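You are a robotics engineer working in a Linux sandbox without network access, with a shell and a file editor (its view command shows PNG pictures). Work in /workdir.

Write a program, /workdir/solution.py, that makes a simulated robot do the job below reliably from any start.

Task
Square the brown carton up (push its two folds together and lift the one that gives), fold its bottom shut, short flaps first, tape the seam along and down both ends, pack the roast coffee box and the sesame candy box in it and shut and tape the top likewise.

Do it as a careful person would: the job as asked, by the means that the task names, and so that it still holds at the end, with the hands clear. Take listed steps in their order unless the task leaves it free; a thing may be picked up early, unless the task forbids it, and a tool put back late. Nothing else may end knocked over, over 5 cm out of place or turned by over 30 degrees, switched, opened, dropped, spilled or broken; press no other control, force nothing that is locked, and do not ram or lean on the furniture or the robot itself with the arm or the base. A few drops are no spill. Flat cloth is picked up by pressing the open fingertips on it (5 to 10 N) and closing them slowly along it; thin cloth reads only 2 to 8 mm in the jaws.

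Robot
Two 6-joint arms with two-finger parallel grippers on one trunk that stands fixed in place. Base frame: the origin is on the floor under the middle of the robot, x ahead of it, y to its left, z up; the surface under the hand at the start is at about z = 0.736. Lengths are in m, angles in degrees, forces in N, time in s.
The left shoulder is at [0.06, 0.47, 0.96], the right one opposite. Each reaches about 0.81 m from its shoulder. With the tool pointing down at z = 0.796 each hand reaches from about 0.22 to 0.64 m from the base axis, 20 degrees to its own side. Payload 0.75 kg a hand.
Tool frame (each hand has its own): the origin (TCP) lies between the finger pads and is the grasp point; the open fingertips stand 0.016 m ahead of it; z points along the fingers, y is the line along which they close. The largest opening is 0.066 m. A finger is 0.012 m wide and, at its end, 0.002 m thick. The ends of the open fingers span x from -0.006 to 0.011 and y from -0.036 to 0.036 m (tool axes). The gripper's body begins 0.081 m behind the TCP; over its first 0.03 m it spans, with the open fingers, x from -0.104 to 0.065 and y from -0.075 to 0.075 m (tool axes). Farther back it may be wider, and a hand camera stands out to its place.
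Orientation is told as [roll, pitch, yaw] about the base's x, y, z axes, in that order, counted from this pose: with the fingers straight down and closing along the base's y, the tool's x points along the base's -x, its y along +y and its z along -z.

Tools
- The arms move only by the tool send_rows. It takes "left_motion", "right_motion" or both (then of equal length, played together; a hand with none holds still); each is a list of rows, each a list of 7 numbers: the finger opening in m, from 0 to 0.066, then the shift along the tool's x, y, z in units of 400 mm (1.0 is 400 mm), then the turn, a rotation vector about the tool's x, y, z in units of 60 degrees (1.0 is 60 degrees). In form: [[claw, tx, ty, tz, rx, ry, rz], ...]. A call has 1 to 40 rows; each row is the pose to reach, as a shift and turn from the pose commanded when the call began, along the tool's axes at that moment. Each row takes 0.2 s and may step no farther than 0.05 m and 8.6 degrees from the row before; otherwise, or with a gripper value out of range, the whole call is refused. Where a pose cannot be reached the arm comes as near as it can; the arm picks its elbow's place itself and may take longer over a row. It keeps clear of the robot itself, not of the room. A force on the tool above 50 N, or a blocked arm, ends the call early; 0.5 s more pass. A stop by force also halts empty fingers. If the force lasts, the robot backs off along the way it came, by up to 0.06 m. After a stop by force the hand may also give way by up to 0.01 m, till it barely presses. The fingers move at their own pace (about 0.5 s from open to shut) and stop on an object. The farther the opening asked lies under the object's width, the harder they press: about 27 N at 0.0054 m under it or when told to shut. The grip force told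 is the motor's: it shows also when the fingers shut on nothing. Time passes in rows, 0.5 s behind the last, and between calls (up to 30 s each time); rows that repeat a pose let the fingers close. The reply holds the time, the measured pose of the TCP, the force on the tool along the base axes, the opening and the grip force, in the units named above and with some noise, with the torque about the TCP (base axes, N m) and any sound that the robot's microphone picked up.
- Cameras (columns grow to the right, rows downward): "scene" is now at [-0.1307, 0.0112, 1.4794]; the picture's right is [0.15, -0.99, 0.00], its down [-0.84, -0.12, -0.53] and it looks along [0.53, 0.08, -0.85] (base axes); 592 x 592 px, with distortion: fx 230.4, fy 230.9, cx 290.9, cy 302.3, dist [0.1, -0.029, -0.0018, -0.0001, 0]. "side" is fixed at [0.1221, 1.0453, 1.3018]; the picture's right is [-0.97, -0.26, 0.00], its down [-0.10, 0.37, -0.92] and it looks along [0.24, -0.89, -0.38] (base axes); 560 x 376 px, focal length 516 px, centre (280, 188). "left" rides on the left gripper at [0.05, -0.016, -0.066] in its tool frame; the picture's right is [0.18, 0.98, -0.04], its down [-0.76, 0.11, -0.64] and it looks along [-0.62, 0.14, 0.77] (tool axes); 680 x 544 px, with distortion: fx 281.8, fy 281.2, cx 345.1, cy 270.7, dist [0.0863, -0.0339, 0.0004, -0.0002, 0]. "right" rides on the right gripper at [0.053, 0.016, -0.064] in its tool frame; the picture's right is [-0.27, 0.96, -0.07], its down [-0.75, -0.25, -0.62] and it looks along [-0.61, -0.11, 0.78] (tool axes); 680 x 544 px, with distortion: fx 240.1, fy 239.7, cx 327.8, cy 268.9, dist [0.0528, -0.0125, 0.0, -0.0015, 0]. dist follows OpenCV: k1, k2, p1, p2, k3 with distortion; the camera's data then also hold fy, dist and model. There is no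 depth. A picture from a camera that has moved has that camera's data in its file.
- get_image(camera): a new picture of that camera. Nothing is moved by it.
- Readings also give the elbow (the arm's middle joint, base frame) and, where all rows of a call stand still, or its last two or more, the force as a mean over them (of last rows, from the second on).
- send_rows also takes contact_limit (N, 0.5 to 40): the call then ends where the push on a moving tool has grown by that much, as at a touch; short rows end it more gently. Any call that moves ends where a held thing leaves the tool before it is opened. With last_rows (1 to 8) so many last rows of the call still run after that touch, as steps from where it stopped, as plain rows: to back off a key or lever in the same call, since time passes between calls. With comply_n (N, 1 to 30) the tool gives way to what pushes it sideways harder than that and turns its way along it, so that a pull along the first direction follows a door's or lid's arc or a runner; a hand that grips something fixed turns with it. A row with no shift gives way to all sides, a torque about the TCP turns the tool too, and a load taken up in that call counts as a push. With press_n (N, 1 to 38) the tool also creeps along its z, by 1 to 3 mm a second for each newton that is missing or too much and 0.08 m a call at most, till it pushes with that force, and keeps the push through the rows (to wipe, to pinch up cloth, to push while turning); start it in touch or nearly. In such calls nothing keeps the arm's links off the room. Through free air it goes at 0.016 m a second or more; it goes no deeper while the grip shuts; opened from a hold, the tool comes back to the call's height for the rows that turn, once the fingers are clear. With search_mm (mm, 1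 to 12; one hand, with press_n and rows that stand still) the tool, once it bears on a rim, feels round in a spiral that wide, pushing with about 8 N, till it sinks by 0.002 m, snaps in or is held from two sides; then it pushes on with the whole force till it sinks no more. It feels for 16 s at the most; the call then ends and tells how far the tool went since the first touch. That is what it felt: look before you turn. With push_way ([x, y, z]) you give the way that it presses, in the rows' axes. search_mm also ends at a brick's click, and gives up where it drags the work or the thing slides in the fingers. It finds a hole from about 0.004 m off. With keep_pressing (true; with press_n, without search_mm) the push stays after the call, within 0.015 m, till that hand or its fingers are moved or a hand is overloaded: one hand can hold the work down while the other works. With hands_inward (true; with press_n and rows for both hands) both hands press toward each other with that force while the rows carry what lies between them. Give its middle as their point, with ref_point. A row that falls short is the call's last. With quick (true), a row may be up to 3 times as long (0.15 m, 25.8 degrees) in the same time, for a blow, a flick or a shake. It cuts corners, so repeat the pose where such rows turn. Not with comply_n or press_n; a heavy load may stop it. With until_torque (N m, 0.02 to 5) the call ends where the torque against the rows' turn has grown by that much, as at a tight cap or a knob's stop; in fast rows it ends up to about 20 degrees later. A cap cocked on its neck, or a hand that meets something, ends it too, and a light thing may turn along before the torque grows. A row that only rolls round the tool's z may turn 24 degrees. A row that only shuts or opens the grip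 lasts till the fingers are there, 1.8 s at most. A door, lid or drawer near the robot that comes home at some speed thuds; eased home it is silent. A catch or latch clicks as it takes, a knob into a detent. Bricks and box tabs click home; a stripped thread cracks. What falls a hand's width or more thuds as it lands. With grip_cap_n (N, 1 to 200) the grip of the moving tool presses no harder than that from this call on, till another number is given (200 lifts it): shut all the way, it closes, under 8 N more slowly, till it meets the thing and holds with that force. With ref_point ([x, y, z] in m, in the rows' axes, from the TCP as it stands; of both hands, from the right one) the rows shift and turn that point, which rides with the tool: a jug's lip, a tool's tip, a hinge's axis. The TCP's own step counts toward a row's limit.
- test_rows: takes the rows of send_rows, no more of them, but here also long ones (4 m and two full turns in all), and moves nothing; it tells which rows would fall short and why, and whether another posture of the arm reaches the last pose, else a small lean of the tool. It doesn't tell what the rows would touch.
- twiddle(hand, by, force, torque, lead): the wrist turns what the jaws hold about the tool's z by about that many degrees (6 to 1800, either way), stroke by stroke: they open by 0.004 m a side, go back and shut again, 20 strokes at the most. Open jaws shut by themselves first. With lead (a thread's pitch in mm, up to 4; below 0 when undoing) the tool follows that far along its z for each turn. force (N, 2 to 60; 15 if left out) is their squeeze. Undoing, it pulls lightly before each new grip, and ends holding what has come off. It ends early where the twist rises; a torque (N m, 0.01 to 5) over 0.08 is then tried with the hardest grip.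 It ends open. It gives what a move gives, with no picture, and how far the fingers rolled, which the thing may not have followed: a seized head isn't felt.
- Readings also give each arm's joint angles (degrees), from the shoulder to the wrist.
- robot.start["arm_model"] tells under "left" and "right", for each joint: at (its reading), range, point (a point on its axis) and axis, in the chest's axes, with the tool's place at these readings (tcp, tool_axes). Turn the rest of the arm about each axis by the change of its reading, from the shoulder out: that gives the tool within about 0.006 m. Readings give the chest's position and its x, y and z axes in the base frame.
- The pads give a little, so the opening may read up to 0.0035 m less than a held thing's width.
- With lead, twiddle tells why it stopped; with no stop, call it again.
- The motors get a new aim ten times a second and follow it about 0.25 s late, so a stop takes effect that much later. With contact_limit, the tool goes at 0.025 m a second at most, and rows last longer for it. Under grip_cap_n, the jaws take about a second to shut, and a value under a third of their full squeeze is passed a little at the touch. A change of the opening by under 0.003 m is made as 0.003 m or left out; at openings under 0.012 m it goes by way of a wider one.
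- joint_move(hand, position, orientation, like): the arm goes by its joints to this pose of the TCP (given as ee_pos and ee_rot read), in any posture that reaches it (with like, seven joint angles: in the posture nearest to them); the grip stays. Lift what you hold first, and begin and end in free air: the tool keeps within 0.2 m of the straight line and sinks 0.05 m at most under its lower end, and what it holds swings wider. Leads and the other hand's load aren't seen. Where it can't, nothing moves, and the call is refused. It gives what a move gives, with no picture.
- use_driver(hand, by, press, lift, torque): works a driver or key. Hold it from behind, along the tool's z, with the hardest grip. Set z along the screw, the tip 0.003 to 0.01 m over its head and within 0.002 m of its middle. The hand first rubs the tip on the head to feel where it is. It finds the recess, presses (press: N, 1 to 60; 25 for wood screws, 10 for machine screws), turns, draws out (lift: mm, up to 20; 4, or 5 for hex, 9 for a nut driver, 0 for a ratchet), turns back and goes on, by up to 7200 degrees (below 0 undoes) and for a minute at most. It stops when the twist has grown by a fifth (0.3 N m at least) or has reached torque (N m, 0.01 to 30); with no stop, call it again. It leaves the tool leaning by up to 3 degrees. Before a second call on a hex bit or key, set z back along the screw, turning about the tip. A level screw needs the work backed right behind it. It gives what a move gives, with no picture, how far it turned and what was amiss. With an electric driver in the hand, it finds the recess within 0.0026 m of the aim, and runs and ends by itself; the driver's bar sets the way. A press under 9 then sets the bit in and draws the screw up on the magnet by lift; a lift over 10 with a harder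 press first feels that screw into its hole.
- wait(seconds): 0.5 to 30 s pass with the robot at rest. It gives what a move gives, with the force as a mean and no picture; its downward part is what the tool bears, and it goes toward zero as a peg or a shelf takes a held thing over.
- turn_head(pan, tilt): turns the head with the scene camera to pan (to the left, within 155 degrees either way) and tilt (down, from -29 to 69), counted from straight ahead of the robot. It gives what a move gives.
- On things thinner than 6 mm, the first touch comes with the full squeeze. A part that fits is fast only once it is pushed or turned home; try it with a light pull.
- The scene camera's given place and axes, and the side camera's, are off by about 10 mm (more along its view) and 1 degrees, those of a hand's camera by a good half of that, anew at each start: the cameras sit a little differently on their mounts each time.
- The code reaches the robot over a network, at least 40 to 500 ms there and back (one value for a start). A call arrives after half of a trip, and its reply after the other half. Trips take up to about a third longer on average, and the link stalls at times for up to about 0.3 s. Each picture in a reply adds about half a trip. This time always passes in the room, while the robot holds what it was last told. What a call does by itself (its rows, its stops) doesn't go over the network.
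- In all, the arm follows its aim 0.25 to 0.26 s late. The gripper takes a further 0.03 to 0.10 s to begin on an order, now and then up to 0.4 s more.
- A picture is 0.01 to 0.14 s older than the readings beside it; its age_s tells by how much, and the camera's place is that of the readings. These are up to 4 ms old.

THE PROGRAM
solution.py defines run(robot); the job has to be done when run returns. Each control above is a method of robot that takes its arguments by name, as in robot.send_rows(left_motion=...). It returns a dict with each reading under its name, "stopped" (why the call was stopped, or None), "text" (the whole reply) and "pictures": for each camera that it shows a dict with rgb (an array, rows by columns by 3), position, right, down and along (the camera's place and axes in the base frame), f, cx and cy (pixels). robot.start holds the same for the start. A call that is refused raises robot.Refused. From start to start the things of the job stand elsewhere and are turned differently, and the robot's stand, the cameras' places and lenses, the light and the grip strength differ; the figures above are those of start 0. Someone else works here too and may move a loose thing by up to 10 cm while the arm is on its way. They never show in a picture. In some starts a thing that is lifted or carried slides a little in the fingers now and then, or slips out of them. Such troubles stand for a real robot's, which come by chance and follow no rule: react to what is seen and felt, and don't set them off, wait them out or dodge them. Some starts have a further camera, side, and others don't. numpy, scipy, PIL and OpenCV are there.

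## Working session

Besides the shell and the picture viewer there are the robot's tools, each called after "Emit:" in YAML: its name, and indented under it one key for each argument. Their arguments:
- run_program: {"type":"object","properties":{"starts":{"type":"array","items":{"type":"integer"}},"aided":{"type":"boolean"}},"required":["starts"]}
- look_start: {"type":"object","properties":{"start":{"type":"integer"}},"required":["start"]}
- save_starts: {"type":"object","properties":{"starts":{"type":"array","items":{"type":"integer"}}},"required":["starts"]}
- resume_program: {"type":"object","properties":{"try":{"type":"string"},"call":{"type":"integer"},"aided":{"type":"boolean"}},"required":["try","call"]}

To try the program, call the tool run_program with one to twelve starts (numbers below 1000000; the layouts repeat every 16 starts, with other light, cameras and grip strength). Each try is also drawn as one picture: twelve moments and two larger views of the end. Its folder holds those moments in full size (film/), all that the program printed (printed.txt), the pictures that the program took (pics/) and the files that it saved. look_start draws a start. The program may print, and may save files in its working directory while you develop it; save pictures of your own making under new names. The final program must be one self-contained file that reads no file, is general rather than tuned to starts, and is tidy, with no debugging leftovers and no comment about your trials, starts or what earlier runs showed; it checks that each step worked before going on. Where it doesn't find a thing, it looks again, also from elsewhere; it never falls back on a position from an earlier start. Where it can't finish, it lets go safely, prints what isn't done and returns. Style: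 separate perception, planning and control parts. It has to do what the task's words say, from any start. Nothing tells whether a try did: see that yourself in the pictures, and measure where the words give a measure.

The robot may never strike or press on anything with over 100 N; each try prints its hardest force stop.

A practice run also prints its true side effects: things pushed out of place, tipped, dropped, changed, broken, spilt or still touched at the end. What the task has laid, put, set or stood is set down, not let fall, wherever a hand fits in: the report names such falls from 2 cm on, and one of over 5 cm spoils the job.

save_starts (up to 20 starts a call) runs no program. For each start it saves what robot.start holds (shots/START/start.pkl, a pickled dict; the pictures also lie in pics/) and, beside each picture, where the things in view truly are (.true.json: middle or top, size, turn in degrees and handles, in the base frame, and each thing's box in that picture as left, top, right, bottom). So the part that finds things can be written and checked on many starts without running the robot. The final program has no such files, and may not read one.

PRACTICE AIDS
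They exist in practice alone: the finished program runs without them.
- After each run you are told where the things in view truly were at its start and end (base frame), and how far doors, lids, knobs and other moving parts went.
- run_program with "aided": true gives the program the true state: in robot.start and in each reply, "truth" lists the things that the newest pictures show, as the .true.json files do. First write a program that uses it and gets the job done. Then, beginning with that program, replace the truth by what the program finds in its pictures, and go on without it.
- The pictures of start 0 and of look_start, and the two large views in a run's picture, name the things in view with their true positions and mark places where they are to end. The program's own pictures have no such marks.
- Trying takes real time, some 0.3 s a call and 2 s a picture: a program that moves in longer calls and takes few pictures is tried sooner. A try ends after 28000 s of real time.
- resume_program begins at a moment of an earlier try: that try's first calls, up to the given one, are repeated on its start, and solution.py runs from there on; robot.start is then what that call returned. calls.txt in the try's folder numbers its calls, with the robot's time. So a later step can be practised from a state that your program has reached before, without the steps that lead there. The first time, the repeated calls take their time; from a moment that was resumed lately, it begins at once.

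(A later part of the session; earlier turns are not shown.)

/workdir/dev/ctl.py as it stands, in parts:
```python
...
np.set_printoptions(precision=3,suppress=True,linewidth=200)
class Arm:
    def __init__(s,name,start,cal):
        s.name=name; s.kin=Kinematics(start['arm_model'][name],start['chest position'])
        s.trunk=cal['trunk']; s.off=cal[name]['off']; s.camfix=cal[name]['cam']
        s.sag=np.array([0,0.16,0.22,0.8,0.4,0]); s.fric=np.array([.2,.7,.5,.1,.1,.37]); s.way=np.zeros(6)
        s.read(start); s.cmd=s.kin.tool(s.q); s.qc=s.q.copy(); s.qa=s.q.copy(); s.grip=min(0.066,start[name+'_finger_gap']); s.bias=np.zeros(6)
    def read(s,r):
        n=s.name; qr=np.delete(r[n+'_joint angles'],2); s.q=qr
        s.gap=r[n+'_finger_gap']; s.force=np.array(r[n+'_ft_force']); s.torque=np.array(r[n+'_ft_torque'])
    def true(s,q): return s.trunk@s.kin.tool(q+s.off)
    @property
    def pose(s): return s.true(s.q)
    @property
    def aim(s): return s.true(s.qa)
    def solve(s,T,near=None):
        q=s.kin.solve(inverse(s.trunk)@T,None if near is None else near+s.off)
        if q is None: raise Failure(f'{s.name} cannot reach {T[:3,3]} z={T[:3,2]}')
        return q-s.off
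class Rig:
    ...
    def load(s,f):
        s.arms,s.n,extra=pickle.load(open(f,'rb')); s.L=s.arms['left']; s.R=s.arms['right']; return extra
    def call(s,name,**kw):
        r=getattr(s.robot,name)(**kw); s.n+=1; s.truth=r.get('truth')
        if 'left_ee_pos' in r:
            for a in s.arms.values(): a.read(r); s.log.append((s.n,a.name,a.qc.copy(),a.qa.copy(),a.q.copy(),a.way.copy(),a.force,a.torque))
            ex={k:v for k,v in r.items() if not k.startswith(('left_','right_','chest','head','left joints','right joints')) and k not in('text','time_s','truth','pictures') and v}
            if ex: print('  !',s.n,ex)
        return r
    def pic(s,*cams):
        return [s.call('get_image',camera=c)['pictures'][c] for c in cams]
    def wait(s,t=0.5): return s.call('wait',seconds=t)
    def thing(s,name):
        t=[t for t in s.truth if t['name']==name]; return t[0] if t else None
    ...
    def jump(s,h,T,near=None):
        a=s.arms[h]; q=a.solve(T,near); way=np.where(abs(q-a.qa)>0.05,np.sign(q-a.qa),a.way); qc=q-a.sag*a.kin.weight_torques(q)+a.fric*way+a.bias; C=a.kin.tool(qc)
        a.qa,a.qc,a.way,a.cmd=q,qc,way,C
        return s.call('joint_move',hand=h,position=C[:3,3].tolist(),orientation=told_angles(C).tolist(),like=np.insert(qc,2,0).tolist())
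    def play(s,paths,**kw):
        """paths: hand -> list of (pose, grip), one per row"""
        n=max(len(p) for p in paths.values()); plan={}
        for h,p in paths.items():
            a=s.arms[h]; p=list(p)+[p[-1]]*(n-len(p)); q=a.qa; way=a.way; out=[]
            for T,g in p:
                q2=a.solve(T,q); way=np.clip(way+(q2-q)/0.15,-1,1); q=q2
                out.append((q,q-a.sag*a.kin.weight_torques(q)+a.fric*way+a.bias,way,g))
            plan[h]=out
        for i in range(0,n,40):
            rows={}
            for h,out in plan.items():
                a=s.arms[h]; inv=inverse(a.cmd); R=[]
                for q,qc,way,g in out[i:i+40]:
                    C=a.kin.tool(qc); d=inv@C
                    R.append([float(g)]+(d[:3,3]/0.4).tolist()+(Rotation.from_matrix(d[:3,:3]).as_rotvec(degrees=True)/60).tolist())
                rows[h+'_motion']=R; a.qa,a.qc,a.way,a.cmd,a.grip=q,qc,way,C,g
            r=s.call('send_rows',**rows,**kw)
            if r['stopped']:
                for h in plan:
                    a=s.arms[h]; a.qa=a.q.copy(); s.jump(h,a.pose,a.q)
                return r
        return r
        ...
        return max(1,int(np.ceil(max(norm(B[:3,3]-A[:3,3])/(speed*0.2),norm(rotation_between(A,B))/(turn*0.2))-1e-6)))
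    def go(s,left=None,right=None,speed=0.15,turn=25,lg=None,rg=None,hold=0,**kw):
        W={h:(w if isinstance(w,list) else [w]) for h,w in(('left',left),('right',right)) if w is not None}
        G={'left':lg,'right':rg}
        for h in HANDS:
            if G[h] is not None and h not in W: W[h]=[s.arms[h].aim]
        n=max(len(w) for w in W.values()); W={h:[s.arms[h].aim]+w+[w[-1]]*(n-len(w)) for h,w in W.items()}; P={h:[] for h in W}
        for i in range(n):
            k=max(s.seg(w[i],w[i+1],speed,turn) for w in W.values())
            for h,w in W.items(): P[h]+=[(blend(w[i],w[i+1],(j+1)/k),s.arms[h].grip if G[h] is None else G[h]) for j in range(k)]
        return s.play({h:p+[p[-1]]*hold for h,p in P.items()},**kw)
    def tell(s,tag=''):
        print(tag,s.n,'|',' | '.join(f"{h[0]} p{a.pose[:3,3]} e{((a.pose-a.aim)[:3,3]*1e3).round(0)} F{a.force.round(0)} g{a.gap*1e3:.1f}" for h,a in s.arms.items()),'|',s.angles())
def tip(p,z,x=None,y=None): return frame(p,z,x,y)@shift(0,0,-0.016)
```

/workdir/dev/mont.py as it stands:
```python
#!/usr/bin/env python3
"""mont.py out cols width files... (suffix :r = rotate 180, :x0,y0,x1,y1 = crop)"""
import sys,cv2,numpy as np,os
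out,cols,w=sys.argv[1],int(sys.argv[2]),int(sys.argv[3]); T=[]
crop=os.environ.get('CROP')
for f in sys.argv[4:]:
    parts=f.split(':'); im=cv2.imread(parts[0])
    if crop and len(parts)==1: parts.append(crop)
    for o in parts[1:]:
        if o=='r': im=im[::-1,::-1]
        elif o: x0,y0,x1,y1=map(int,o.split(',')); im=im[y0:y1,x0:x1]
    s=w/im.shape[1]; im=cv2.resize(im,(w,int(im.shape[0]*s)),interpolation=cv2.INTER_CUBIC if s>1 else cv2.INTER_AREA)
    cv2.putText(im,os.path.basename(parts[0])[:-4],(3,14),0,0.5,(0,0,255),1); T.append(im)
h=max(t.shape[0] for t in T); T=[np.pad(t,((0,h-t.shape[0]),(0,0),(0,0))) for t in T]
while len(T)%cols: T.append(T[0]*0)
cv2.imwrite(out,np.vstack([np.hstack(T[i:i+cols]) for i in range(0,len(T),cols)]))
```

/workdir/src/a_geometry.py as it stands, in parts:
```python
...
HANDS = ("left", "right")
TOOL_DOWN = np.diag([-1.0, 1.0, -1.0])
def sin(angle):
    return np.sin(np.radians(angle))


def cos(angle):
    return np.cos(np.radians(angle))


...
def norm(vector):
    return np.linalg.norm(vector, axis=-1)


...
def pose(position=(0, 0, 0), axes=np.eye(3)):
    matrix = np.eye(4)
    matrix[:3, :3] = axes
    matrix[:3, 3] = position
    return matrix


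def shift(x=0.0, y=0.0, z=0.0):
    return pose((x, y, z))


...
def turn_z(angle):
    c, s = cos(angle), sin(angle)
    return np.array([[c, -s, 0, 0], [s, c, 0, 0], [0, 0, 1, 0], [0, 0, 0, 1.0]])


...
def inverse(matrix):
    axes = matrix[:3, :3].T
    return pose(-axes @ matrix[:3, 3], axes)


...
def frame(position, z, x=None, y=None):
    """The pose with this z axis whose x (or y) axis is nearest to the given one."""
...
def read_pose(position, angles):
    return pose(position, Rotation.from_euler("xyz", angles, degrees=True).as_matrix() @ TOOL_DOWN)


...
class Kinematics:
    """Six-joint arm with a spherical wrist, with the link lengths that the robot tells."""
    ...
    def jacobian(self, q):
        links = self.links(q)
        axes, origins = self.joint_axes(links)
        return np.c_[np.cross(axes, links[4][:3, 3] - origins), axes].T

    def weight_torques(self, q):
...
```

Emit:
run_program:
  starts: [1]
  aided: true

```text
start 1: the program ran to its end; ended at 26 s after 28 calls; force stops 0; side effects: gift carton right is still touched; gift carton left is still touched; gift carton back is still touched; picture: runs/007_start1/film.png
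truly, at the start (base frame, m): brown carton middle [0.355, -0.009, 0.745], turned -109.0 degrees; roast coffee box middle [0.574, 0.076, 0.774], turned 138.0 degrees; brown carton inside top [0.313, 0.005, 0.821], turned -109.0 degrees; sesame candy box middle [0.395, 0.201, 0.764], turned 95.0 degrees; brown carton back wall middle [0.307, -0.152, 0.754], turned to 178.0 degrees (shut 90.0, open 0.0); brown carton back top flap middle [0.392, -0.18, 0.754], turned to 0.0 degrees (shut 90.0, open 0.0); brown carton back bottom flap middle [0.223, -0.123, 0.754], turned to 0.0 degrees (shut 90.0, open 0.0); brown carton front top flap middle [0.439, -0.038, 0.745], turned to 0.0 degrees (shut 90.0, open 0.0); brown carton left wall middle [0.366, 0.024, 0.751], turned to 2.0 degrees (shut 90.0, open 0.0); brown carton front bottom flap middle [0.271, 0.019, 0.745], turned to 0.0 degrees (shut 90.0, open 0.0); brown carton left top flap middle [0.447, -0.003, 0.751], turned to 0.0 degrees (shut 90.0, open 0.0); brown carton left bottom flap middle [0.286, 0.051, 0.751], turned to 0.0 degrees (shut 90.0, open 0.0); red tape gun middle [0.488, -0.407, 0.772], turned 14.0 degrees
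truly, at the end (base frame, m): brown carton middle [0.362, -0.041, 0.745], turned -89.0 degrees; roast coffee box middle [0.574, 0.076, 0.774], turned 138.0 degrees; brown carton inside top [0.317, -0.042, 0.822], turned -89.0 degrees; sesame candy box middle [0.395, 0.201, 0.764], turned 95.0 degrees; brown carton left wall middle [0.361, 0.029, 0.811], turned to 56.9 degrees (shut 90.0, open 0.0); brown carton right wall middle [0.364, -0.194, 0.808], turned to 56.8 degrees (shut 90.0, open 0.0); brown carton left top flap middle [0.446, 0.03, 0.811], turned to 0.0 degrees (shut 90.0, open 0.0); brown carton left bottom flap middle [0.276, 0.028, 0.811], turned to 0.0 degrees (shut 90.0, open 0.0); brown carton back wall middle [0.363, -0.124, 0.874], turned to 123.2 degrees (shut 90.0, open 0.0); brown carton right top flap middle [0.449, -0.193, 0.808], turned to -0.0 degrees (shut 90.0, open 0.0); brown carton right bottom flap middle [0.279, -0.195, 0.808], turned to -0.0 degrees (shut 90.0, open 0.0); brown carton back top flap middle [0.452, -0.123, 0.874], turned to 0.0 degrees (shut 90.0, open 0.0); brown carton back bottom flap middle [0.274, -0.125, 0.874], turned to 0.0 degrees (shut 90.0, open 0.0); brown carton front top flap middle [0.451, -0.04, 0.745], turned to 0.0 degrees (shut 90.0, open 0.0); brown carton front bottom flap middle [0.273, -0.042, 0.745], turned to 0.0 degrees (shut 90.0, open 0.0); red tape gun middle [0.488, -0.407, 0.772], turned 14.0 degrees
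truly, parts that move: brown carton back wall turns from 90 (shut) to 0 (open) degrees: 178 at the start, 123.2 to 178 on the way, 123.2 at the end; brown carton back top flap turns from 90 (shut) to 0 (open) degrees: 0 at the start, 0 to 0 on the way, 0 at the end; brown carton back bottom flap turns from 90 (shut) to 0 (open) degrees: 0 at the start, 0 to 0 on the way, 0 at the end; brown carton front top flap turns from 90 (shut) to 0 (open) degrees: 0 at the start, 0 to 0 on the way, 0 at the end; brown carton left wall turns from 90 (shut) to 0 (open) degrees: 2 at the start, 2 to 56.9 on the way, 56.9 at the end; brown carton front bottom flap turns from 90 (shut) to 0 (open) degrees: 0 at the start, 0 to 0 on the way, 0 at the end; brown carton left top flap turns from 90 (shut) to 0 (open) degrees: 0 at the start, 0 to 0 on the way, 0 at the end; brown carton left bottom flap turns from 90 (shut) to 0 (open) degrees: 0 at the start, 0 to 0 on the way, 0 at the end
{'name': 'brown carton', 'centre': [0.358, -0.04, 0.745], 'size': [0.22, 0.101, 0.004], 'yaw': -90.0, 'tilt': 0, 'foot_top_z': [0.743, 0.746]}
beside 7 | l p[0.359 0.094 0.764] e[ 1. -1.  1.] F[ 0. -1.  2.] g66.0 | r p[ 0.357 -0.327  0.761] e[-1. -2. -0.] F[1. 1. 2.] g66.0 | bbf=0 btf=0 bw=178 fbf=0 ftf=0 lbf=0 ltf=0 lw=2
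SAVED beside call 7
d0 8 | l p[0.359 0.08  0.764] e[1. 1. 1.] F[-3.  4.  2.] g66.0 | r p[ 0.358 -0.307  0.761] e[ 0. -2. -0.] F[-3. -3.  1.] g66.0 | bbf=0 btf=0 bw=178 fbf=0 ftf=0 lbf=0 ltf=0 lw=2
d0.003 9 | l p[0.361 0.078 0.764] e[3. 1. 1.] F[-4.  8.  4.] g66.0 | r p[ 0.359 -0.307  0.76 ] e[ 1. -5. -1.] F[-5. -4.  2.] g66.0 | bbf=0 btf=0 bw=178 fbf=0 ftf=0 lbf=0 ltf=0 lw=2
d0.006 10 | l p[0.361 0.078 0.764] e[3. 4. 1.] F[-4.  9.  4.] g66.0 | r p[ 0.359 -0.306  0.76 ] e[ 1. -7. -1.] F[-4. -7.  2.] g66.0 | bbf=0 btf=0 bw=178 fbf=0 ftf=0 lbf=0 ltf=0 lw=2
d0.009 11 | l p[0.362 0.078 0.763] e[4. 7. 0.] F[-7. 13.  7.] g66.0 | r p[ 0.359 -0.307  0.76 ] e[  1. -11.  -2.] F[-4. -9.  4.] g66.0 | bbf=0 btf=0 bw=178 fbf=0 ftf=0 lbf=0 ltf=0 lw=2
th5 14 | l p[0.362 0.077 0.763] e[4. 7. 0.] F[-4. 11.  7.] g66.0 | r p[ 0.359 -0.307  0.767] e[  1. -11.  -2.] F[-0. -7. -4.] g66.0 | bbf=0 btf=0 bw=178 fbf=0 ftf=0 lbf=0 ltf=0 lw=2 rw=2
th10 15 | l p[0.363 0.078 0.763] e[5. 7. 0.] F[-4. 11.  6.] g66.0 | r p[ 0.36  -0.306  0.78 ] e[  2. -11.  -1.] F[-2. -8. -2.] g66.0 | bbf=0 btf=0 bw=178 fbf=0 ftf=0 lbf=0 ltf=0 lw=2 rw=2
th20 16 | l p[0.363 0.078 0.763] e[5. 7. 0.] F[-5. 11.  8.] g66.0 | r p[ 0.361 -0.303  0.805] e[  3. -15.  -2.] F[ -2. -11.  -4.] g66.0 | bbf=0 btf=0 bw=178 fbf=0 ftf=0 lbf=0 ltf=0 lw=2 rw=2
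th30 21 | l p[0.363 0.077 0.764] e[5. 7. 0.] F[-4. 12.  7.] g66.0 | r p[ 0.363 -0.297  0.829] e[  5. -19.  -1.] F[ -1. -14.  -2.] g66.0 | bbf=0 btf=0 bw=178 fbf=0 ftf=0 lbf=0 ltf=0 lw=2 rw=2
th40 22 | l p[0.364 0.078 0.764] e[6. 7. 0.] F[-4. 11.  6.] g66.0 | r p[ 0.362 -0.275  0.853] e[  4. -12.   0.] F[-1. -7. -1.] g66.0 | bbf=0 btf=0 bw=144 fbf=0 ftf=0 lbf=0 ltf=0 lw=36 rw=36
th50 23 | l p[0.364 0.078 0.764] e[6. 7. 0.] F[-3. 11.  7.] g66.0 | r p[ 0.365 -0.257  0.873] e[  7. -12.   3.] F[-1. -9.  3.] g66.0 | bbf=0 btf=0 bw=133 fbf=0 ftf=0 lbf=0 ltf=0 lw=47 rw=47
th60 24 | l p[0.364 0.078 0.764] e[6. 7. 0.] F[-4. 10.  6.] g66.0 | r p[ 0.365 -0.238  0.888] e[  7. -14.   3.] F[ -4. -12.  10.] g66.0 | bbf=0 btf=0 bw=123 fbf=0 ftf=0 lbf=0 ltf=0 lw=57 rw=57
```

```bash
cd /workdir; cat > solution.py <<'E'
import sys; sys.path.insert(0,'/workdir/dev')
from ctl import *
def run(robot):
    g=Rig(robot,pickle.load(open('/workdir/dev/cal1.pkl','rb')),pickle.load(open('/workdir/shots/1/start.pkl','rb'))); zt=0.7427
    G=g.load('/workdir/runs/007_start1/state_beside.pkl')['G']
    def L(u,z): return G@tip((u,0,z),(0.3,0,-1),x=-X)
    def R(u,z,t=0.0): return G@tip((u,0,z),(-t,0,-1),x=X)
    def A(th,r=0.145,d=0.0): return R(0.031+r*cos(th)+(0.004+d)*sin(th),max(0.003,r*sin(th)-d*cos(th)))
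    d=0.009
    g.go(L(-0.19+d,0.005),R(0.19-d,0.003),speed=0.03)
    g.go(right=[A(t,0.15) for t in(10,20,30,40)],speed=0.04); g.pic('scene'); g.tell('40')
    g.go(right=[A(50,0.14,0.008),A(60,0.135,0.012),A(70,0.13,0.012)],speed=0.04); g.tell('70')
    for th in(60,50,70,80,90,80,70,60,90,100,110,100,90,80,70):
        g.go(right=A(th,0.13,0.012),speed=0.05); g.tell(f'th{th}'); print(g.thing('brown carton'))
        if th==110: g.pic('scene','side')
    g.wait(5); g.tell()
    g.pic('scene','side')
E
```

```text
(no output)
```

Emit:
resume_program:
  try: "runs/007_start1"
  call: 7
  aided: true

```text
start 1: the program ran to its end; ended at 45 s after 24 calls; force stops 0; side effects: gift carton left is still touched; picture: runs/008_start1/film.png
truly, at the start (base frame, m): brown carton middle [0.355, -0.009, 0.745], turned -109.0 degrees; roast coffee box middle [0.574, 0.076, 0.774], turned 138.0 degrees; brown carton inside top [0.313, 0.005, 0.821], turned -109.0 degrees; sesame candy box middle [0.395, 0.201, 0.764], turned 95.0 degrees; brown carton back wall middle [0.307, -0.152, 0.754], turned to 178.0 degrees (shut 90.0, open 0.0); brown carton back top flap middle [0.392, -0.18, 0.754], turned to 0.0 degrees (shut 90.0, open 0.0); brown carton back bottom flap middle [0.223, -0.123, 0.754], turned to 0.0 degrees (shut 90.0, open 0.0); brown carton front top flap middle [0.439, -0.038, 0.745], turned to 0.0 degrees (shut 90.0, open 0.0); brown carton left wall middle [0.366, 0.024, 0.751], turned to 2.0 degrees (shut 90.0, open 0.0); brown carton front bottom flap middle [0.271, 0.019, 0.745], turned to 0.0 degrees (shut 90.0, open 0.0); brown carton left top flap middle [0.447, -0.003, 0.751], turned to 0.0 degrees (shut 90.0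, open 0.0); brown carton left bottom flap middle [0.286, 0.051, 0.751], turned to 0.0 degrees (shut 90.0, open 0.0); red tape gun middle [0.488, -0.407, 0.772], turned 14.0 degrees
truly, at the end (base frame, m): brown carton middle [0.358, -0.047, 0.745], turned -89.0 degrees; roast coffee box middle [0.574, 0.076, 0.774], turned 138.0 degrees; brown carton inside top [0.313, -0.048, 0.821], turned -89.0 degrees; sesame candy box middle [0.395, 0.201, 0.764], turned 95.0 degrees; brown carton left wall middle [0.357, -0.012, 0.751], turned to 2.0 degrees (shut 90.0, open 0.0); brown carton left top flap middle [0.442, -0.01, 0.751], turned to 0.0 degrees (shut 90.0, open 0.0); brown carton left bottom flap middle [0.272, -0.014, 0.751], turned to 0.0 degrees (shut 90.0, open 0.0); brown carton back wall middle [0.361, -0.197, 0.754], turned to 178.0 degrees (shut 90.0, open 0.0); brown carton front top flap middle [0.446, -0.045, 0.745], turned to 0.0 degrees (shut 90.0, open 0.0); brown carton front bottom flap middle [0.269, -0.049, 0.745], turned to -0.0 degrees (shut 90.0, open 0.0); brown carton back bottom flap middle [0.272, -0.199, 0.754], turned to 0.2 degrees (shut 90.0, open 0.0); brown carton back top flap middle [0.45, -0.195, 0.754], turned to 0.2 degrees (shut 90.0, open 0.0); red tape gun middle [0.488, -0.407, 0.772], turned 14.0 degrees; carton leaflet middle [0.757, -0.111, 0.876], turned -88.0 degrees
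truly, parts that move: brown carton back wall turns from 90 (shut) to 0 (open) degrees: 178 at the start, 178 to 178 on the way, 178 at the end; brown carton back top flap turns from 90 (shut) to 0 (open) degrees: 0 at the start, 0 to 0.2 on the way, 0.2 at the end; brown carton back bottom flap turns from 90 (shut) to 0 (open) degrees: 0 at the start, 0 to 0.2 on the way, 0.2 at the end; brown carton front top flap turns from 90 (shut) to 0 (open) degrees: 0 at the start, 0 to 0 on the way, 0 at the end; brown carton left wall turns from 90 (shut) to 0 (open) degrees: 2 at the start, 2 to 2 on the way, 2 at the end; brown carton front bottom flap turns from 90 (shut) to 0 (open) degrees: 0 at the start, 0 to 0 on the way, -0 at the end; brown carton left top flap turns from 90 (shut) to 0 (open) degrees: 0 at the start, 0 to 0 on the way, 0 at the end; brown carton left bottom flap turns from 90 (shut) to 0 (open) degrees: 0 at the start, 0 to 0 on the way, 0 at the end
'foot_top_z': [0.743, 0.746]}
th90 20 | l p[0.358 0.07  0.764] e[ 0. -1.  1.] F[-4.  5.  2.] g66.0 | r p[ 0.358 -0.162  0.889] e[0. 0. 1.] F[-3. -5. -1.] g66.0 | bbf=0 btf=0 bw=178 fbf=-0 ftf=0 lbf=0 ltf=0 lw=2
{'name': 'brown carton', 'centre': [0.358, -0.047, 0.745], 'size': [0.22, 0.101, 0.004], 'yaw': -89.0, 'tilt': 0, 'foot_top_z': [0.743, 0.746]}
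th100 21 | l p[0.358 0.07  0.764] e[ 0. -1.  1.] F[-3.  4.  2.] g66.0 | r p[ 0.359 -0.14   0.889] e[ 1. -0.  0.] F[-4. -5.  0.] g66.0 | bbf=0 btf=0 bw=178 fbf=-0 ftf=0 lbf=0 ltf=0 lw=2
{'name': 'brown carton', 'centre': [0.358, -0.047, 0.745], 'size': [0.22, 0.101, 0.004], 'yaw': -89.0, 'tilt': 0, 'foot_top_z': [0.743, 0.746]}
th110 22 | l p[0.358 0.07  0.764] e[ 0. -1.  1.] F[-4.  5.  2.] g66.0 | r p[ 0.358 -0.117  0.886] e[-0. -1.  1.] F[-4. -4.  1.] g66.0 | bbf=0 btf=0 bw=178 fbf=-0 ftf=0 lbf=0 ltf=0 lw=2
{'name': 'brown carton', 'centre': [0.358, -0.047, 0.745], 'size': [0.22, 0.101, 0.004], 'yaw': -89.0, 'tilt': 0, 'foot_top_z': [0.743, 0.746]}
th100 25 | l p[0.358 0.07  0.764] e[ 0. -1.  1.] F[-4.  5.  3.] g66.0 | r p[ 0.359 -0.14   0.889] e[ 1. -1.  0.] F[ 4.  5. -2.] g66.0 | bbf=0 btf=0 bw=178 fbf=-0 ftf=0 lbf=0 ltf=0 lw=2
{'name': 'brown carton', 'centre': [0.358, -0.047, 0.745], 'size': [0.22, 0.101, 0.004], 'yaw': -89.0, 'tilt': 0, 'foot_top_z': [0.743, 0.746]}
th90 26 | l p[0.358 0.07  0.764] e[ 0. -1.  1.] F[-4.  4.  2.] g66.0 | r p[ 0.359 -0.163  0.889] e[ 1. -1.  1.] F[ 4.  5. -1.] g66.0 | bbf=0 btf=0 bw=178 fbf=-0 ftf=0 lbf=0 ltf=0 lw=2
{'name': 'brown carton', 'centre': [0.358, -0.047, 0.745], 'size': [0.22, 0.101, 0.004], 'yaw': -89.0, 'tilt': 0, 'foot_top_z': [0.743, 0.746]}
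th80 27 | l p[0.358 0.07  0.764] e[ 0. -1.  1.] F[-4.  5.  2.] g66.0 | r p[ 0.359 -0.185  0.887] e[ 1. -0.  2.] F[ 4.  5. -1.] g66.0 | bbf=0 btf=0 bw=178 fbf=-0 ftf=0 lbf=0 ltf=0 lw=2
{'name': 'brown carton', 'centre': [0.358, -0.047, 0.745], 'size': [0.22, 0.101, 0.004], 'yaw': -89.0, 'tilt': 0, 'foot_top_z': [0.743, 0.746]}
th70 28 | l p[0.358 0.07  0.764] e[ 0. -1.  1.] F[-2.  3.  2.] g66.0 | r p[ 0.36  -0.205  0.879] e[2. 1. 2.] F[ 4.  4. -0.] g66.0 | bbf=0 btf=0 bw=178 fbf=-0 ftf=0 lbf=0 ltf=0 lw=2
{'name': 'brown carton', 'centre': [0.358, -0.047, 0.745], 'size': [0.22, 0.101, 0.004], 'yaw': -89.0, 'tilt': 0, 'foot_top_z': [0.743, 0.746]}
 29 | l p[0.358 0.07  0.764] e[ 0. -1.  1.] F[-4.  4.  2.] g66.0 | r p[ 0.359 -0.205  0.878] e[1. 0. 2.] F[ 4.  5. -2.] g66.0 | bbf=0 btf=0 bw=178 fbf=-0 ftf=0 lbf=0 ltf=0 lw=2
```

```bash
cd /workdir; head -3 runs/008_start1/printed.txt | cut -c1-220; cd dev; cat > stiff.py <<'E'
from ctl import *
s=pickle.load(open('../shots/1/start.pkl','rb'))
log=sum((pickle.load(open(f,'rb')) for f in sys.argv[1:]),[])
for h in HANDS:
    K=Kinematics(s['arm_model'][h],s['chest position']); L=[l for l in log if l[1]==h]
    T=np.array([K.jacobian(l[4]).T@np.r_[l[6],l[7]] for l in L]); E=np.array([l[4]-l[2] for l in L]); W=np.array([K.weight_torques(l[4]) for l in L])
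    for j in range(6):
        A=np.c_[T[:,j],W[:,j],np.ones(len(L))]; c=np.linalg.lstsq(A,E[:,j],rcond=None)[0]; print(h,j,'deg/Nm ext, grav, const',c,'res',(A@c-E[:,j]).std().round(2),'range',E[:,j].min().round(1),E[:,j].max().round(1))
E
python3 stiff.py ../runs/00[567]_start1/log.pkl
```

```text
40 10 | l p[0.358 0.07  0.764] e[ 0. -1.  1.] F[-4.  5.  2.] g66.0 | r p[ 0.36  -0.264  0.856] e[ 2. -0.  1.] F[-1. -2. -4.] g66.0 | bbf=0 btf=0 bw=178 fbf=-0 ftf=0 lbf=0 ltf=0 lw=2
70 11 | l p[0.358 0.07  0.764] e[ 0. -1.  1.] F[-3.  5.  2.] g66.0 | r p[ 0.358 -0.206  0.876] e[-0. -1. -1.] F[-3. -5. -0.] g66.0 | bbf=0 btf=0 bw=178 fbf=-0 ftf=0 lbf=0 ltf=0 lw=2
th60 12 | l p[0.358 0.07  0.764] e[ 0. -1.  1.] F[-4.  5.  2.] g66.0 | r p[ 0.358 -0.224  0.868] e[0. 1. 2.] F[ 4.  5. -2.] g66.0 | bbf=0 btf=0 bw=178 fbf=-0 ftf=0 lbf=0 ltf=0 lw=2
left 0 deg/Nm ext, grav, const [ 0.611  0.    -0.102] res 0.32 range -1.1 0.3
left 1 deg/Nm ext, grav, const [ 0.279  0.679 -4.292] res 0.31 range -0.4 2.2
left 2 deg/Nm ext, grav, const [ 0.275  0.19  -0.097] res 0.18 range -0.4 1.1
left 3 deg/Nm ext, grav, const [ 0.744  1.465 -0.05 ] res 0.25 range -1.1 0.4
left 4 deg/Nm ext, grav, const [ 0.254 -0.307  0.199] res 0.25 range -0.4 1.1
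left 5 deg/Nm ext, grav, const [ 1.9   -0.982  0.112] res 0.31 range -0.7 0.8
right 0 deg/Nm ext, grav, const [ 0.808  0.    -0.008] res 0.22 range -2.7 0.9
right 1 deg/Nm ext, grav, const [ 0.374 -0.557  3.771] res 0.37 range -1.0 1.8
right 2 deg/Nm ext, grav, const [0.32  0.123 0.088] res 0.2 range -0.2 1.5
right 3 deg/Nm ext, grav, const [ 0.802 -0.325 -0.067] res 0.33 range -1.4 1.5
right 4 deg/Nm ext, grav, const [ 0.25   1.296 -0.006] res 0.2 range -0.4 0.8
right 5 deg/Nm ext, grav, const [  2.366 -41.939  -0.017] res 0.43 range -1.9 0.9
```

```bash
cd /workdir/dev; cat > stiff.py <<'E'
from ctl import *
s=pickle.load(open('../shots/1/start.pkl','rb'))
log=sum((pickle.load(open(f,'rb')) for f in sys.argv[1:]),[])
for h in HANDS:
    K=Kinematics(s['arm_model'][h],s['chest position']); L=[l for l in log if l[1]==h]
    T=np.array([K.jacobian(l[4]).T@np.r_[l[6],l[7]] for l in L]); E=np.array([l[4]-l[2] for l in L]); W=np.array([K.weight_torques(l[4]) for l in L])
    for j in range(6):
        A=np.c_[E[:,j],W[:,j],np.ones(len(L))]; c=np.linalg.lstsq(A,T[:,j],rcond=None)[0]; print(h,j,'deg/Nm',(1/c[0]).round(2),'grav, const',c[1:],'res Nm',(A@c-T[:,j]).std().round(2),'range',E[:,j].min().round(1),E[:,j].max().round(1))
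E
python3 stiff.py ../runs/00[567]_start1/log.pkl
python3 - <<'E'
import re
s=open('ctl.py').read()
s=s.replace("s.bias=np.zeros(6)","s.bias=np.zeros(6); s.push=np.zeros(3)")
s=s.replace("for T,g in p:","for T,g,F in p:").replace("out.append((q,q-a.sag*a.kin.weight_torques(q)+a.fric*way+a.bias,way,g))","a.push=F; out.append((q,q-a.sag*a.kin.weight_torques(q)+a.fric*way+a.bias+COMP*(a.kin.jacobian(q)[:3].T@F),way,g))")
s=s.replace("hold=0,**kw):","hold=0,lf=None,rf=None,**kw):").replace("if G[h] is not None and h not in W","if (G[h] is not None or F[h] is not None) and h not in W").replace("G={'left':lg,'right':rg}","G={'left':lg,'right':rg}; F={'left':lf,'right':rf}")
s=s.replace("        return s.play({h:p+","""        for h in P:
            f0=getattr(s.arms[h],'push',np.zeros(3)); f1=f0 if F[h] is None else np.array(F[h],float); m=max(1,int(norm(f1-f0)/3)); P[h]+=[P[h][-1]]*(m-len(P[h]))
            P[h]=[(T,g,f0+(f1-f0)*min(1,(i+1)/m)) for i,(T,g) in enumerate(P[h])]
        return s.play({h:p+""")
s=s.replace("class Arm:","COMP=np.array([1.0,0.3,0.3,2.5,1.0,4])\nclass Arm:")
s=s.replace("a.qa,a.qc,a.way,a.cmd=q,qc,way,C\n","a.qa,a.qc,a.way,a.cmd=q,qc,way,C; a.push=np.zeros(3)\n")
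s+='''
def begin(robot,k=1,state=None):
    g=Rig(robot,pickle.load(open(f'/workdir/dev/cal{k}.pkl','rb')),pickle.load(open(f'/workdir/shots/{k}/start.pkl','rb')))
    g.x=g.load('/workdir/runs/'+state) if state else {}
    import atexit; atexit.register(lambda:pickle.dump(g.log,open('log.pkl','wb')))
    return g
def brief(t): return t and (t['centre'],t['yaw'],t.get('tilt'))
'''
open('ctl.py','w').write(s)
E
cd ..; cat runs/008_start1/calls.txt | sed -n 5,10p; cat > solution.py <<'E'
import sys; sys.path.insert(0,'/workdir/dev')
from ctl import *
def run(robot):
    g=begin(robot,1,'007_start1/state_beside.pkl'); G=g.x['G']; zt=0.7427; u=G[:3,0]
    def L(u,z): return G@tip((u,0,z),(0.3,0,-1),x=-X)
    def R(u,z,t=0.0): return G@tip((u,0,z),(-t,0,-1),x=X)
    def A(th,r=0.145,d=0.0): return R(0.035+r*cos(th)+(0.004+d)*sin(th),max(0.003,r*sin(th)-d*cos(th)))
    g.go(L(-0.192,0.005),R(0.192,0.003),speed=0.03)
    g.go(lf=8*u,rf=-8*u); g.go(right=R(0.192,0.015)); g.pic('scene'); g.tell('8N')
    for F in(10,12,14,17,20):
        g.go(lf=F*u,rf=-F*u); g.tell(f'{F}N')
        if g.thing('brown carton back wall')['now']<176: break
    g.go(right=[R(0.042+0.15*cos(t)+0.004*sin(t),0.15*sin(t)-0.002) for t in(20,30,40)],speed=0.04,lf=6*u,rf=-6*u); g.pic('scene'); g.tell('40')
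    g.go(right=[A(50,0.14,0.008),A(60,0.135,0.008),A(70,0.13,0.008)],speed=0.04,lf=0*u,rf=0*u); g.tell('70')
    for th in(60,50,70,80,90,80,70,60,90,100,110,100,90,80,70):
        g.go(right=A(th,0.13,0.008),speed=0.05); g.tell(f'th{th}')
        if th==110: g.pic('scene','side')
    g.wait(5); g.tell()
    g.pic('scene','side')
E
```

```text
left 0 deg/Nm 1.05 grav, const [ 0.    -0.096] res Nm 0.4 range -1.1 0.3
left 1 deg/Nm 0.48 grav, const [-1.988 12.584] res Nm 0.84 range -0.4 2.2
left 2 deg/Nm 0.34 grav, const [-1.374  2.691] res Nm 0.58 range -0.4 1.1
left 3 deg/Nm 1.56 grav, const [-2.973 -0.351] res Nm 0.23 range -1.1 0.4
left 4 deg/Nm 0.61 grav, const [1.369 0.004] res Nm 0.65 range -0.4 1.1
left 5 deg/Nm 8.17 grav, const [ 2.247 -0.068] res Nm 0.08 range -0.7 0.8
right 0 deg/Nm 0.87 grav, const [ 0.    -0.026] res Nm 0.27 range -2.7 0.9
right 1 deg/Nm 0.47 grav, const [ 1.462 -9.557] res Nm 0.88 range -1.0 1.8
right 2 deg/Nm 0.38 grav, const [-0.333 -0.106] res Nm 0.58 range -0.2 1.5
right 3 deg/Nm 1.28 grav, const [-0.485 -0.08 ] res Nm 0.33 range -1.4 1.5
right 4 deg/Nm 0.66 grav, const [-5.915  0.545] res Nm 0.5 range -0.4 0.8
right 5 deg/Nm 5.6 grav, const [13.841 -0.056] res Nm 0.12 range -1.9 0.9
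5 9.5 s send_rows
6 9.6 s get_image
7 12.0 s send_rows
8 13.6 s send_rows
9 17.3 s send_rows
10 17.4 s get_image
```

Emit:
resume_program:
  try: "runs/007_start1"
  call: 7
  aided: true

```text
start 1: the program ran to its end; ended at 50 s after 31 calls; force stops 0; side effects: gift carton left is still touched; gift carton right is still touched; picture: runs/009_start1/film.png
truly, at the start (base frame, m): brown carton middle [0.355, -0.009, 0.745], turned -109.0 degrees; roast coffee box middle [0.574, 0.076, 0.774], turned 138.0 degrees; brown carton inside top [0.313, 0.005, 0.821], turned -109.0 degrees; sesame candy box middle [0.395, 0.201, 0.764], turned 95.0 degrees; brown carton back wall middle [0.307, -0.152, 0.754], turned to 178.0 degrees (shut 90.0, open 0.0); brown carton back top flap middle [0.392, -0.18, 0.754], turned to 0.0 degrees (shut 90.0, open 0.0); brown carton back bottom flap middle [0.223, -0.123, 0.754], turned to 0.0 degrees (shut 90.0, open 0.0); brown carton front top flap middle [0.439, -0.038, 0.745], turned to 0.0 degrees (shut 90.0, open 0.0); brown carton left wall middle [0.366, 0.024, 0.751], turned to 2.0 degrees (shut 90.0, open 0.0); brown carton front bottom flap middle [0.271, 0.019, 0.745], turned to 0.0 degrees (shut 90.0, open 0.0); brown carton left top flap middle [0.447, -0.003, 0.751], turned to 0.0 degrees (shut 90.0, open 0.0); brown carton left bottom flap middle [0.286, 0.051, 0.751], turned to 0.0 degrees (shut 90.0, open 0.0); red tape gun middle [0.488, -0.407, 0.772], turned 14.0 degrees
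truly, at the end (base frame, m): brown carton middle [0.389, -0.006, 0.745], turned -97.0 degrees; roast coffee box middle [0.585, 0.083, 0.774], turned 128.0 degrees; brown carton inside top [0.345, 0.0, 0.821], turned -97.0 degrees; sesame candy box middle [0.395, 0.201, 0.764], turned 95.0 degrees; brown carton left wall middle [0.398, 0.063, 0.81], turned to 56.1 degrees (shut 90.0, open 0.0); brown carton right wall middle [0.369, -0.158, 0.808], turned to 56.1 degrees (shut 90.0, open 0.0); brown carton left bottom flap middle [0.314, 0.074, 0.81], turned to -0.0 degrees (shut 90.0, open 0.0); brown carton left top flap middle [0.483, 0.052, 0.81], turned to 0.6 degrees (shut 90.0, open 0.0); brown carton back wall middle [0.378, -0.089, 0.873], turned to 123.9 degrees (shut 90.0, open 0.0); brown carton right bottom flap middle [0.285, -0.147, 0.808], turned to -0.0 degrees (shut 90.0, open 0.0); brown carton right top flap middle [0.454, -0.169, 0.808], turned to -0.0 degrees (shut 90.0, open 0.0); brown carton back bottom flap middle [0.29, -0.077, 0.873], turned to -0.0 degrees (shut 90.0, open 0.0); brown carton back top flap middle [0.467, -0.1, 0.873], turned to 0.0 degrees (shut 90.0, open 0.0); brown carton front bottom flap middle [0.301, 0.006, 0.745], turned to 0.5 degrees (shut 90.0, open 0.0); brown carton front top flap middle [0.477, -0.018, 0.745], turned to 0.2 degrees (shut 90.0, open 0.0); red tape gun middle [0.488, -0.407, 0.772], turned 14.0 degrees
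truly, parts that move: brown carton back wall turns from 90 (shut) to 0 (open) degrees: 178 at the start, 115.6 to 178 on the way, 123.9 at the end; brown carton back top flap turns from 90 (shut) to 0 (open) degrees: 0 at the start, 0 to 0 on the way, 0 at the end; brown carton back bottom flap turns from 90 (shut) to 0 (open) degrees: 0 at the start, 0 to 0 on the way, -0 at the end; brown carton front top flap turns from 90 (shut) to 0 (open) degrees: 0 at the start, 0 to 0.2 on the way, 0.2 at the end; brown carton left wall turns from 90 (shut) to 0 (open) degrees: 2 at the start, 2 to 64.4 on the way, 56.1 at the end; brown carton front bottom flap turns from 90 (shut) to 0 (open) degrees: 0 at the start, 0 to 0.5 on the way, 0.5 at the end; brown carton left top flap turns from 90 (shut) to 0 (open) degrees: 0 at the start, 0 to 0.6 on the way, 0.6 at the end; brown carton left bottom flap turns from 90 (shut) to 0 (open) degrees: 0 at the start, 0 to 0 on the way, -0 at the end
=0 lw=64 rbf=-0 rtf=-0
th70 24 | l p[0.377 0.098 0.764] e[19. 16.  1.] F[2. 9. 9.] g65.7 | r p[ 0.368 -0.214  0.887] e[10. -8.  9.] F[ 5. -2.  8.] g65.7 | bbf=-0 btf=0 bw=119 fbf=0 ftf=0 lbf=-0 ltf=0 lw=61 rbf=-0 rtf=-0
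th60 25 | l p[0.376 0.096 0.764] e[18. 15.  1.] F[ 1. 12.  6.] g65.7 | r p[ 0.367 -0.234  0.873] e[ 9. -8.  6.] F[ 4. -2.  6.] g65.7 | bbf=-0 btf=0 bw=128 fbf=0 ftf=0 lbf=-0 ltf=0 lw=52 rbf=-0 rtf=-0
th90 26 | l p[0.382 0.102 0.763] e[24. 21.  0.] F[ 1. 20.  8.] g66.0 | r p[ 0.382 -0.204  0.89 ] e[ 24. -42.   1.] F[ -8. -32.  12.] g66.0 | bbf=-0 btf=0 bw=116 fbf=0 ftf=0 lbf=-0 ltf=0 lw=64 rbf=-0 rtf=-0
th100 27 | l p[0.39  0.11  0.763] e[32. 28.  0.] F[ 1. 24. 10.] g65.7 | r p[ 0.393 -0.197  0.89 ] e[ 35. -58.   2.] F[ -8. -39.  15.] g66.0 | bbf=-0 btf=0 bw=116 fbf=0 ftf=0 lbf=-0 ltf=0 lw=64 rbf=-0 rtf=-0
  ! 28 {'stopped': 'stopped in row 3 (right hand): the arm was blocked (hand on something outside); the commanded pose is now the measured one', 'stops so far': 1, 'stopped in row 3 (right hand)': 'the arm was blocked (hand on something outside); the commanded pose is now the measured one'}
  ! 29 {'stops so far': 1}
th110 29 | l p[0.396 0.116 0.764] e[38. 34.  1.] F[1. 1. 0.] g66.0 | r p[ 0.401 -0.194  0.89 ] e[ 0. -0.  1.] F[-6. -6. -0.] g66.0 | bbf=-0 btf=0 bw=117 fbf=0 ftf=0 lbf=-0 ltf=0 lw=63 rbf=-0 rtf=-0
  ! 32 {'stops so far': 1}
th100 32 | l p[0.408 0.127 0.764] e[50. 45.  1.] F[-0. 13.  7.] g65.4 | r p[ 0.387 -0.18   0.89 ] e[ 29. -40.   2.] F[  7. -15.   5.] g65.7 | bbf=-0 btf=0 bw=116 fbf=0 ftf=0 lbf=-0 ltf=1 lw=64 rbf=-0 rtf=-0 rw=64
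  ! 33 {'stops so far': 1}
th90 33 | l p[0.407 0.127 0.764] e[49. 45.  1.] F[0. 7. 2.] g65.7 | r p[ 0.377 -0.182  0.891] e[ 19. -20.   2.] F[ 7. -4.  2.] g66.0 | bbf=-0 btf=0 bw=116 fbf=0 ftf=0 lbf=-0 ltf=1 lw=64 rbf=-0 rtf=-0 rw=64
  ! 34 {'stops so far': 1}
th80 34 | l p[0.401 0.122 0.764] e[43. 40.  1.] F[0. 4. 1.] g66.0 | r p[ 0.366 -0.189  0.892] e[ 8. -4.  6.] F[6. 1. 4.] g66.0 | bbf=-0 btf=0 bw=116 fbf=0 ftf=0 lbf=-0 ltf=1 lw=64 rbf=-0 rtf=-0 rw=64
  ! 35 {'stops so far': 1}
th70 35 | l p[0.399 0.12  0.764] e[41. 38.  1.] F[0. 4. 1.] g66.0 | r p[ 0.362 -0.209  0.881] e[ 4. -3.  2.] F[5. 2. 1.] g66.0 | bbf=-0 btf=0 bw=124 fbf=0 ftf=0 lbf=-0 ltf=1 lw=56 rbf=-0 rtf=-0 rw=56
  ! 36 {'stops so far': 1}
 36 | l p[0.399 0.12  0.764] e[41. 38.  1.] F[0. 3. 1.] g66.0 | r p[ 0.362 -0.209  0.881] e[ 4. -3.  2.] F[4. 2. 1.] g66.0 | bbf=-0 btf=0 bw=124 fbf=0 ftf=0 lbf=-0 ltf=1 lw=56 rbf=-0 rtf=-0 rw=56
```

```bash
cd /workdir; head -14 runs/009_start1/printed.txt | cut -c1-220; P=runs/009_start1/pics; dev/mont.py view/a.png 2 700 $(ls $P/*_side.png | tail -2|head -1) $(ls $P/*_scene.png | tail -2|head -1):150,130,470,350
```

```text
8N 11 | l p[0.357 0.079 0.764] e[-1. -3.  1.] F[-2. 16.  2.] g66.0 | r p[ 0.358 -0.304  0.775] e[0. 3. 2.] F[  1. -12.  -4.] g66.0 | bbf=0 btf=0 bw=178 fbf=0 ftf=0 lbf=0 ltf=0 lw=2 rtf=-0
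10N 12 | l p[0.357 0.079 0.764] e[-1. -3.  1.] F[-1. 16.  1.] g66.0 | r p[ 0.358 -0.305  0.775] e[0. 2. 2.] F[ -2. -14.  -3.] g66.0 | bbf=0 btf=0 bw=178 fbf=0 ftf=0 lbf=0 ltf=0 lw=2 rtf=-0
12N 13 | l p[0.356 0.078 0.764] e[-2. -3.  1.] F[-0. 20.  2.] g66.0 | r p[ 0.357 -0.305  0.775] e[-1.  2.  2.] F[ -0. -19.  -3.] g66.0 | bbf=0 btf=0 bw=178 fbf=0 ftf=0 lbf=0 ltf=0 lw=2 rtf=-0
14N 14 | l p[0.357 0.078 0.764] e[-1. -3.  1.] F[-1. 23.  2.] g66.0 | r p[ 0.357 -0.304  0.775] e[-1.  3.  2.] F[ -2. -21.  -1.] g66.0 | bbf=-0 btf=0 bw=172 fbf=0 ftf=0 lbf=-0 ltf=0 lw=8 rtf=-0
40 16 | l p[0.357 0.078 0.764] e[-1. -4.  1.] F[-1.  8.  1.] g66.0 | r p[ 0.358 -0.268  0.858] e[-0.  7.  5.] F[ 0. -8. -1.] g66.0 | bbf=-0 btf=0 bw=137 fbf=0 ftf=0 lbf=-0 ltf=0 lw=43 rbf=-0 rtf=-0
70 17 | l p[0.364 0.087 0.763] e[6. 5. 0.] F[-3.  9.  9.] g66.0 | r p[ 0.369 -0.225  0.886] e[ 11. -19.   8.] F[ -9. -19.  21.] g66.0 | bbf=-0 btf=0 bw=119 fbf=0 ftf=0 lbf=-0 ltf=0 lw=61 rbf=-0 rtf=-0
th60 18 | l p[0.364 0.087 0.763] e[6. 5. 0.] F[-3. 10. 10.] g66.0 | r p[ 0.369 -0.24   0.876] e[ 11. -14.   9.] F[ 4. -8. 12.] g66.0 | bbf=-0 btf=0 bw=126 fbf=0 ftf=0 lbf=-0 ltf=0 lw=54 rbf=-0 rtf=-0
th50 19 | l p[0.364 0.087 0.763] e[6. 5. 0.] F[-4.  9. 10.] g66.0 | r p[ 0.368 -0.256  0.861] e[ 10. -14.   8.] F[ 5. -8. 10.] g65.7 | bbf=-0 btf=0 bw=135 fbf=0 ftf=0 lbf=-0 ltf=0 lw=45 rbf=-0 rtf=-0
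th70 20 | l p[0.365 0.088 0.763] e[7. 6. 0.] F[-2. 11.  9.] g66.0 | r p[ 0.369 -0.225  0.886] e[ 11. -19.   8.] F[ -6. -17.  19.] g66.0 | bbf=-0 btf=0 bw=120 fbf=0 ftf=0 lbf=-0 ltf=0 lw=60 rbf=-0 rtf=-0
th80 21 | l p[0.37  0.092 0.763] e[12. 11. -0.] F[-2. 11.  8.] g66.0 | r p[ 0.376 -0.214  0.89 ] e[ 18. -30.   4.] F[ -7. -24.  14.] g66.0 | bbf=-0 btf=0 bw=117 fbf=0 ftf=0 lbf=-0 ltf=0 lw=63 rbf=-0 rtf=-0
th90 22 | l p[0.381 0.101 0.764] e[23. 19.  1.] F[-0. 20.  8.] g65.7 | r p[ 0.382 -0.205  0.89 ] e[ 24. -43.   1.] F[ -7. -30.  12.] g66.0 | bbf=-0 btf=0 bw=116 fbf=0 ftf=0 lbf=-0 ltf=0 lw=64 rbf=-0 rtf=-0
th80 23 | l p[0.38  0.1   0.764] e[22. 19.  1.] F[ 1. 15.  8.] g65.4 | r p[ 0.376 -0.205  0.89 ] e[ 18. -21.   5.] F[ 6. -6.  7.] g65.7 | bbf=-0 btf=0 bw=116 fbf=0 ftf=0 lbf=-0 ltf=0 lw=64 rbf=-0 rtf=-0
th70 24 | l p[0.377 0.098 0.764] e[19. 16.  1.] F[2. 9. 9.] g65.7 | r p[ 0.368 -0.214  0.887] e[10. -8.  9.] F[ 5. -2.  8.] g65.7 | bbf=-0 btf=0 bw=119 fbf=0 ftf=0 lbf=-0 ltf=0 lw=61 rbf=-0 rtf=-0
th60 25 | l p[0.376 0.096 0.764] e[18. 15.  1.] F[ 1. 12.  6.] g65.7 | r p[ 0.367 -0.234  0.873] e[ 9. -8.  6.] F[ 4. -2.  6.] g65.7 | bbf=-0 btf=0 bw=128 fbf=0 ftf=0 lbf=-0 ltf=0 lw=52 rbf=-0 rtf=-0
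```

View /workdir/view/a.png

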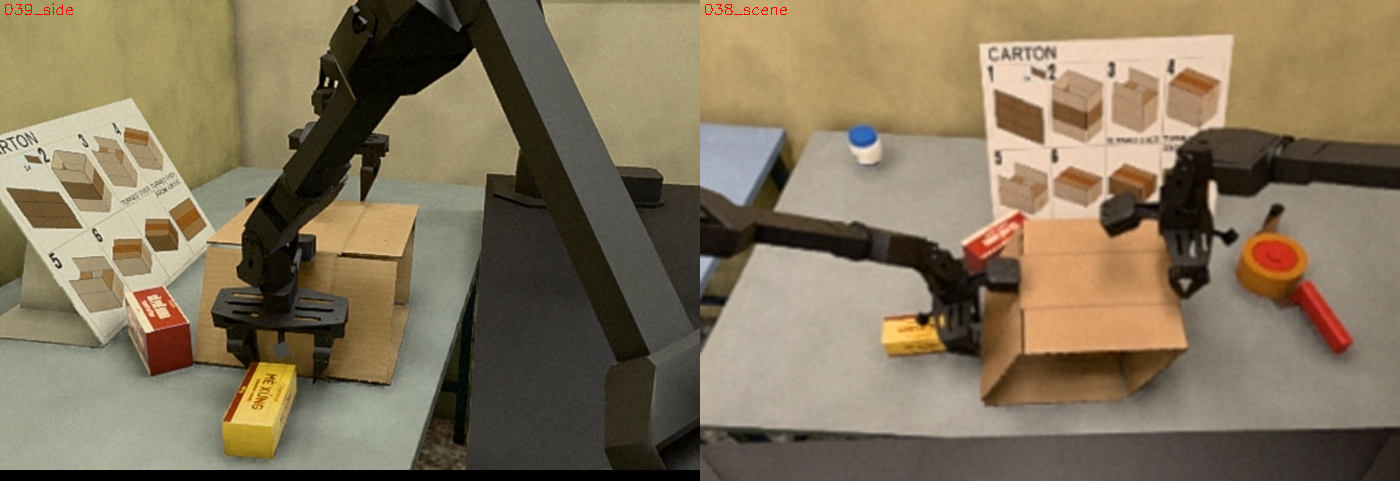

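```bash
cd /workdir; sed -i 's/^COMP=.*/COMP=np.array([0.8,0.3,0.3,1.1,0.5,4])/' dev/ctl.py; python3 - <<'E'
s=open('dev/ctl.py').read()
s=s.replace("""                for h in plan:
                    a=s.arms[h]; a.qa=a.q.copy(); s.jump(h,a.pose,a.q)""","""                for h in HANDS:
                    a=s.arms[h]; a.qa=a.q.copy(); a.qc=a.q.copy(); a.cmd=read_pose(r[h+'_ee_pos'],r[h+'_ee_rot']); a.push=np.zeros(3)""").replace("not in('text',","not in('stops so far','text',").replace("('left_','right_',","('stopped in','left_','right_',")
open('dev/ctl.py','w').write(s)
E
cat > solution.py <<'E'
import sys; sys.path.insert(0,'/workdir/dev')
from ctl import *
def run(robot):
    g=begin(robot,1); out=[]
    P=np.array([0.33,0.14,0.95])
    cam=frame(P+[0,-0.24,0.06],(0,1,0.42),y=Z); T=cam@inverse(g.R.camfix)
    g.jump('right',T)
    for yaw,gr in((0,.066),(-90,.066),(-180,0.066),(-180,0.0),(-90,0),(90,0)):
        A=shift(*P)@turn_z(yaw)@pose(axes=TOOL_DOWN)
        g.jump('left',A); g.go(lg=gr,hold=2)
        p=g.pic('right')[0]; out.append((p,g.R.pose@g.R.camfix,g.L.pose,g.L.gap)); g.tell()
    print(g.L.camfix)
    pickle.dump(out,open('hand.pkl','wb'))
E
```

```text
(no output)
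```

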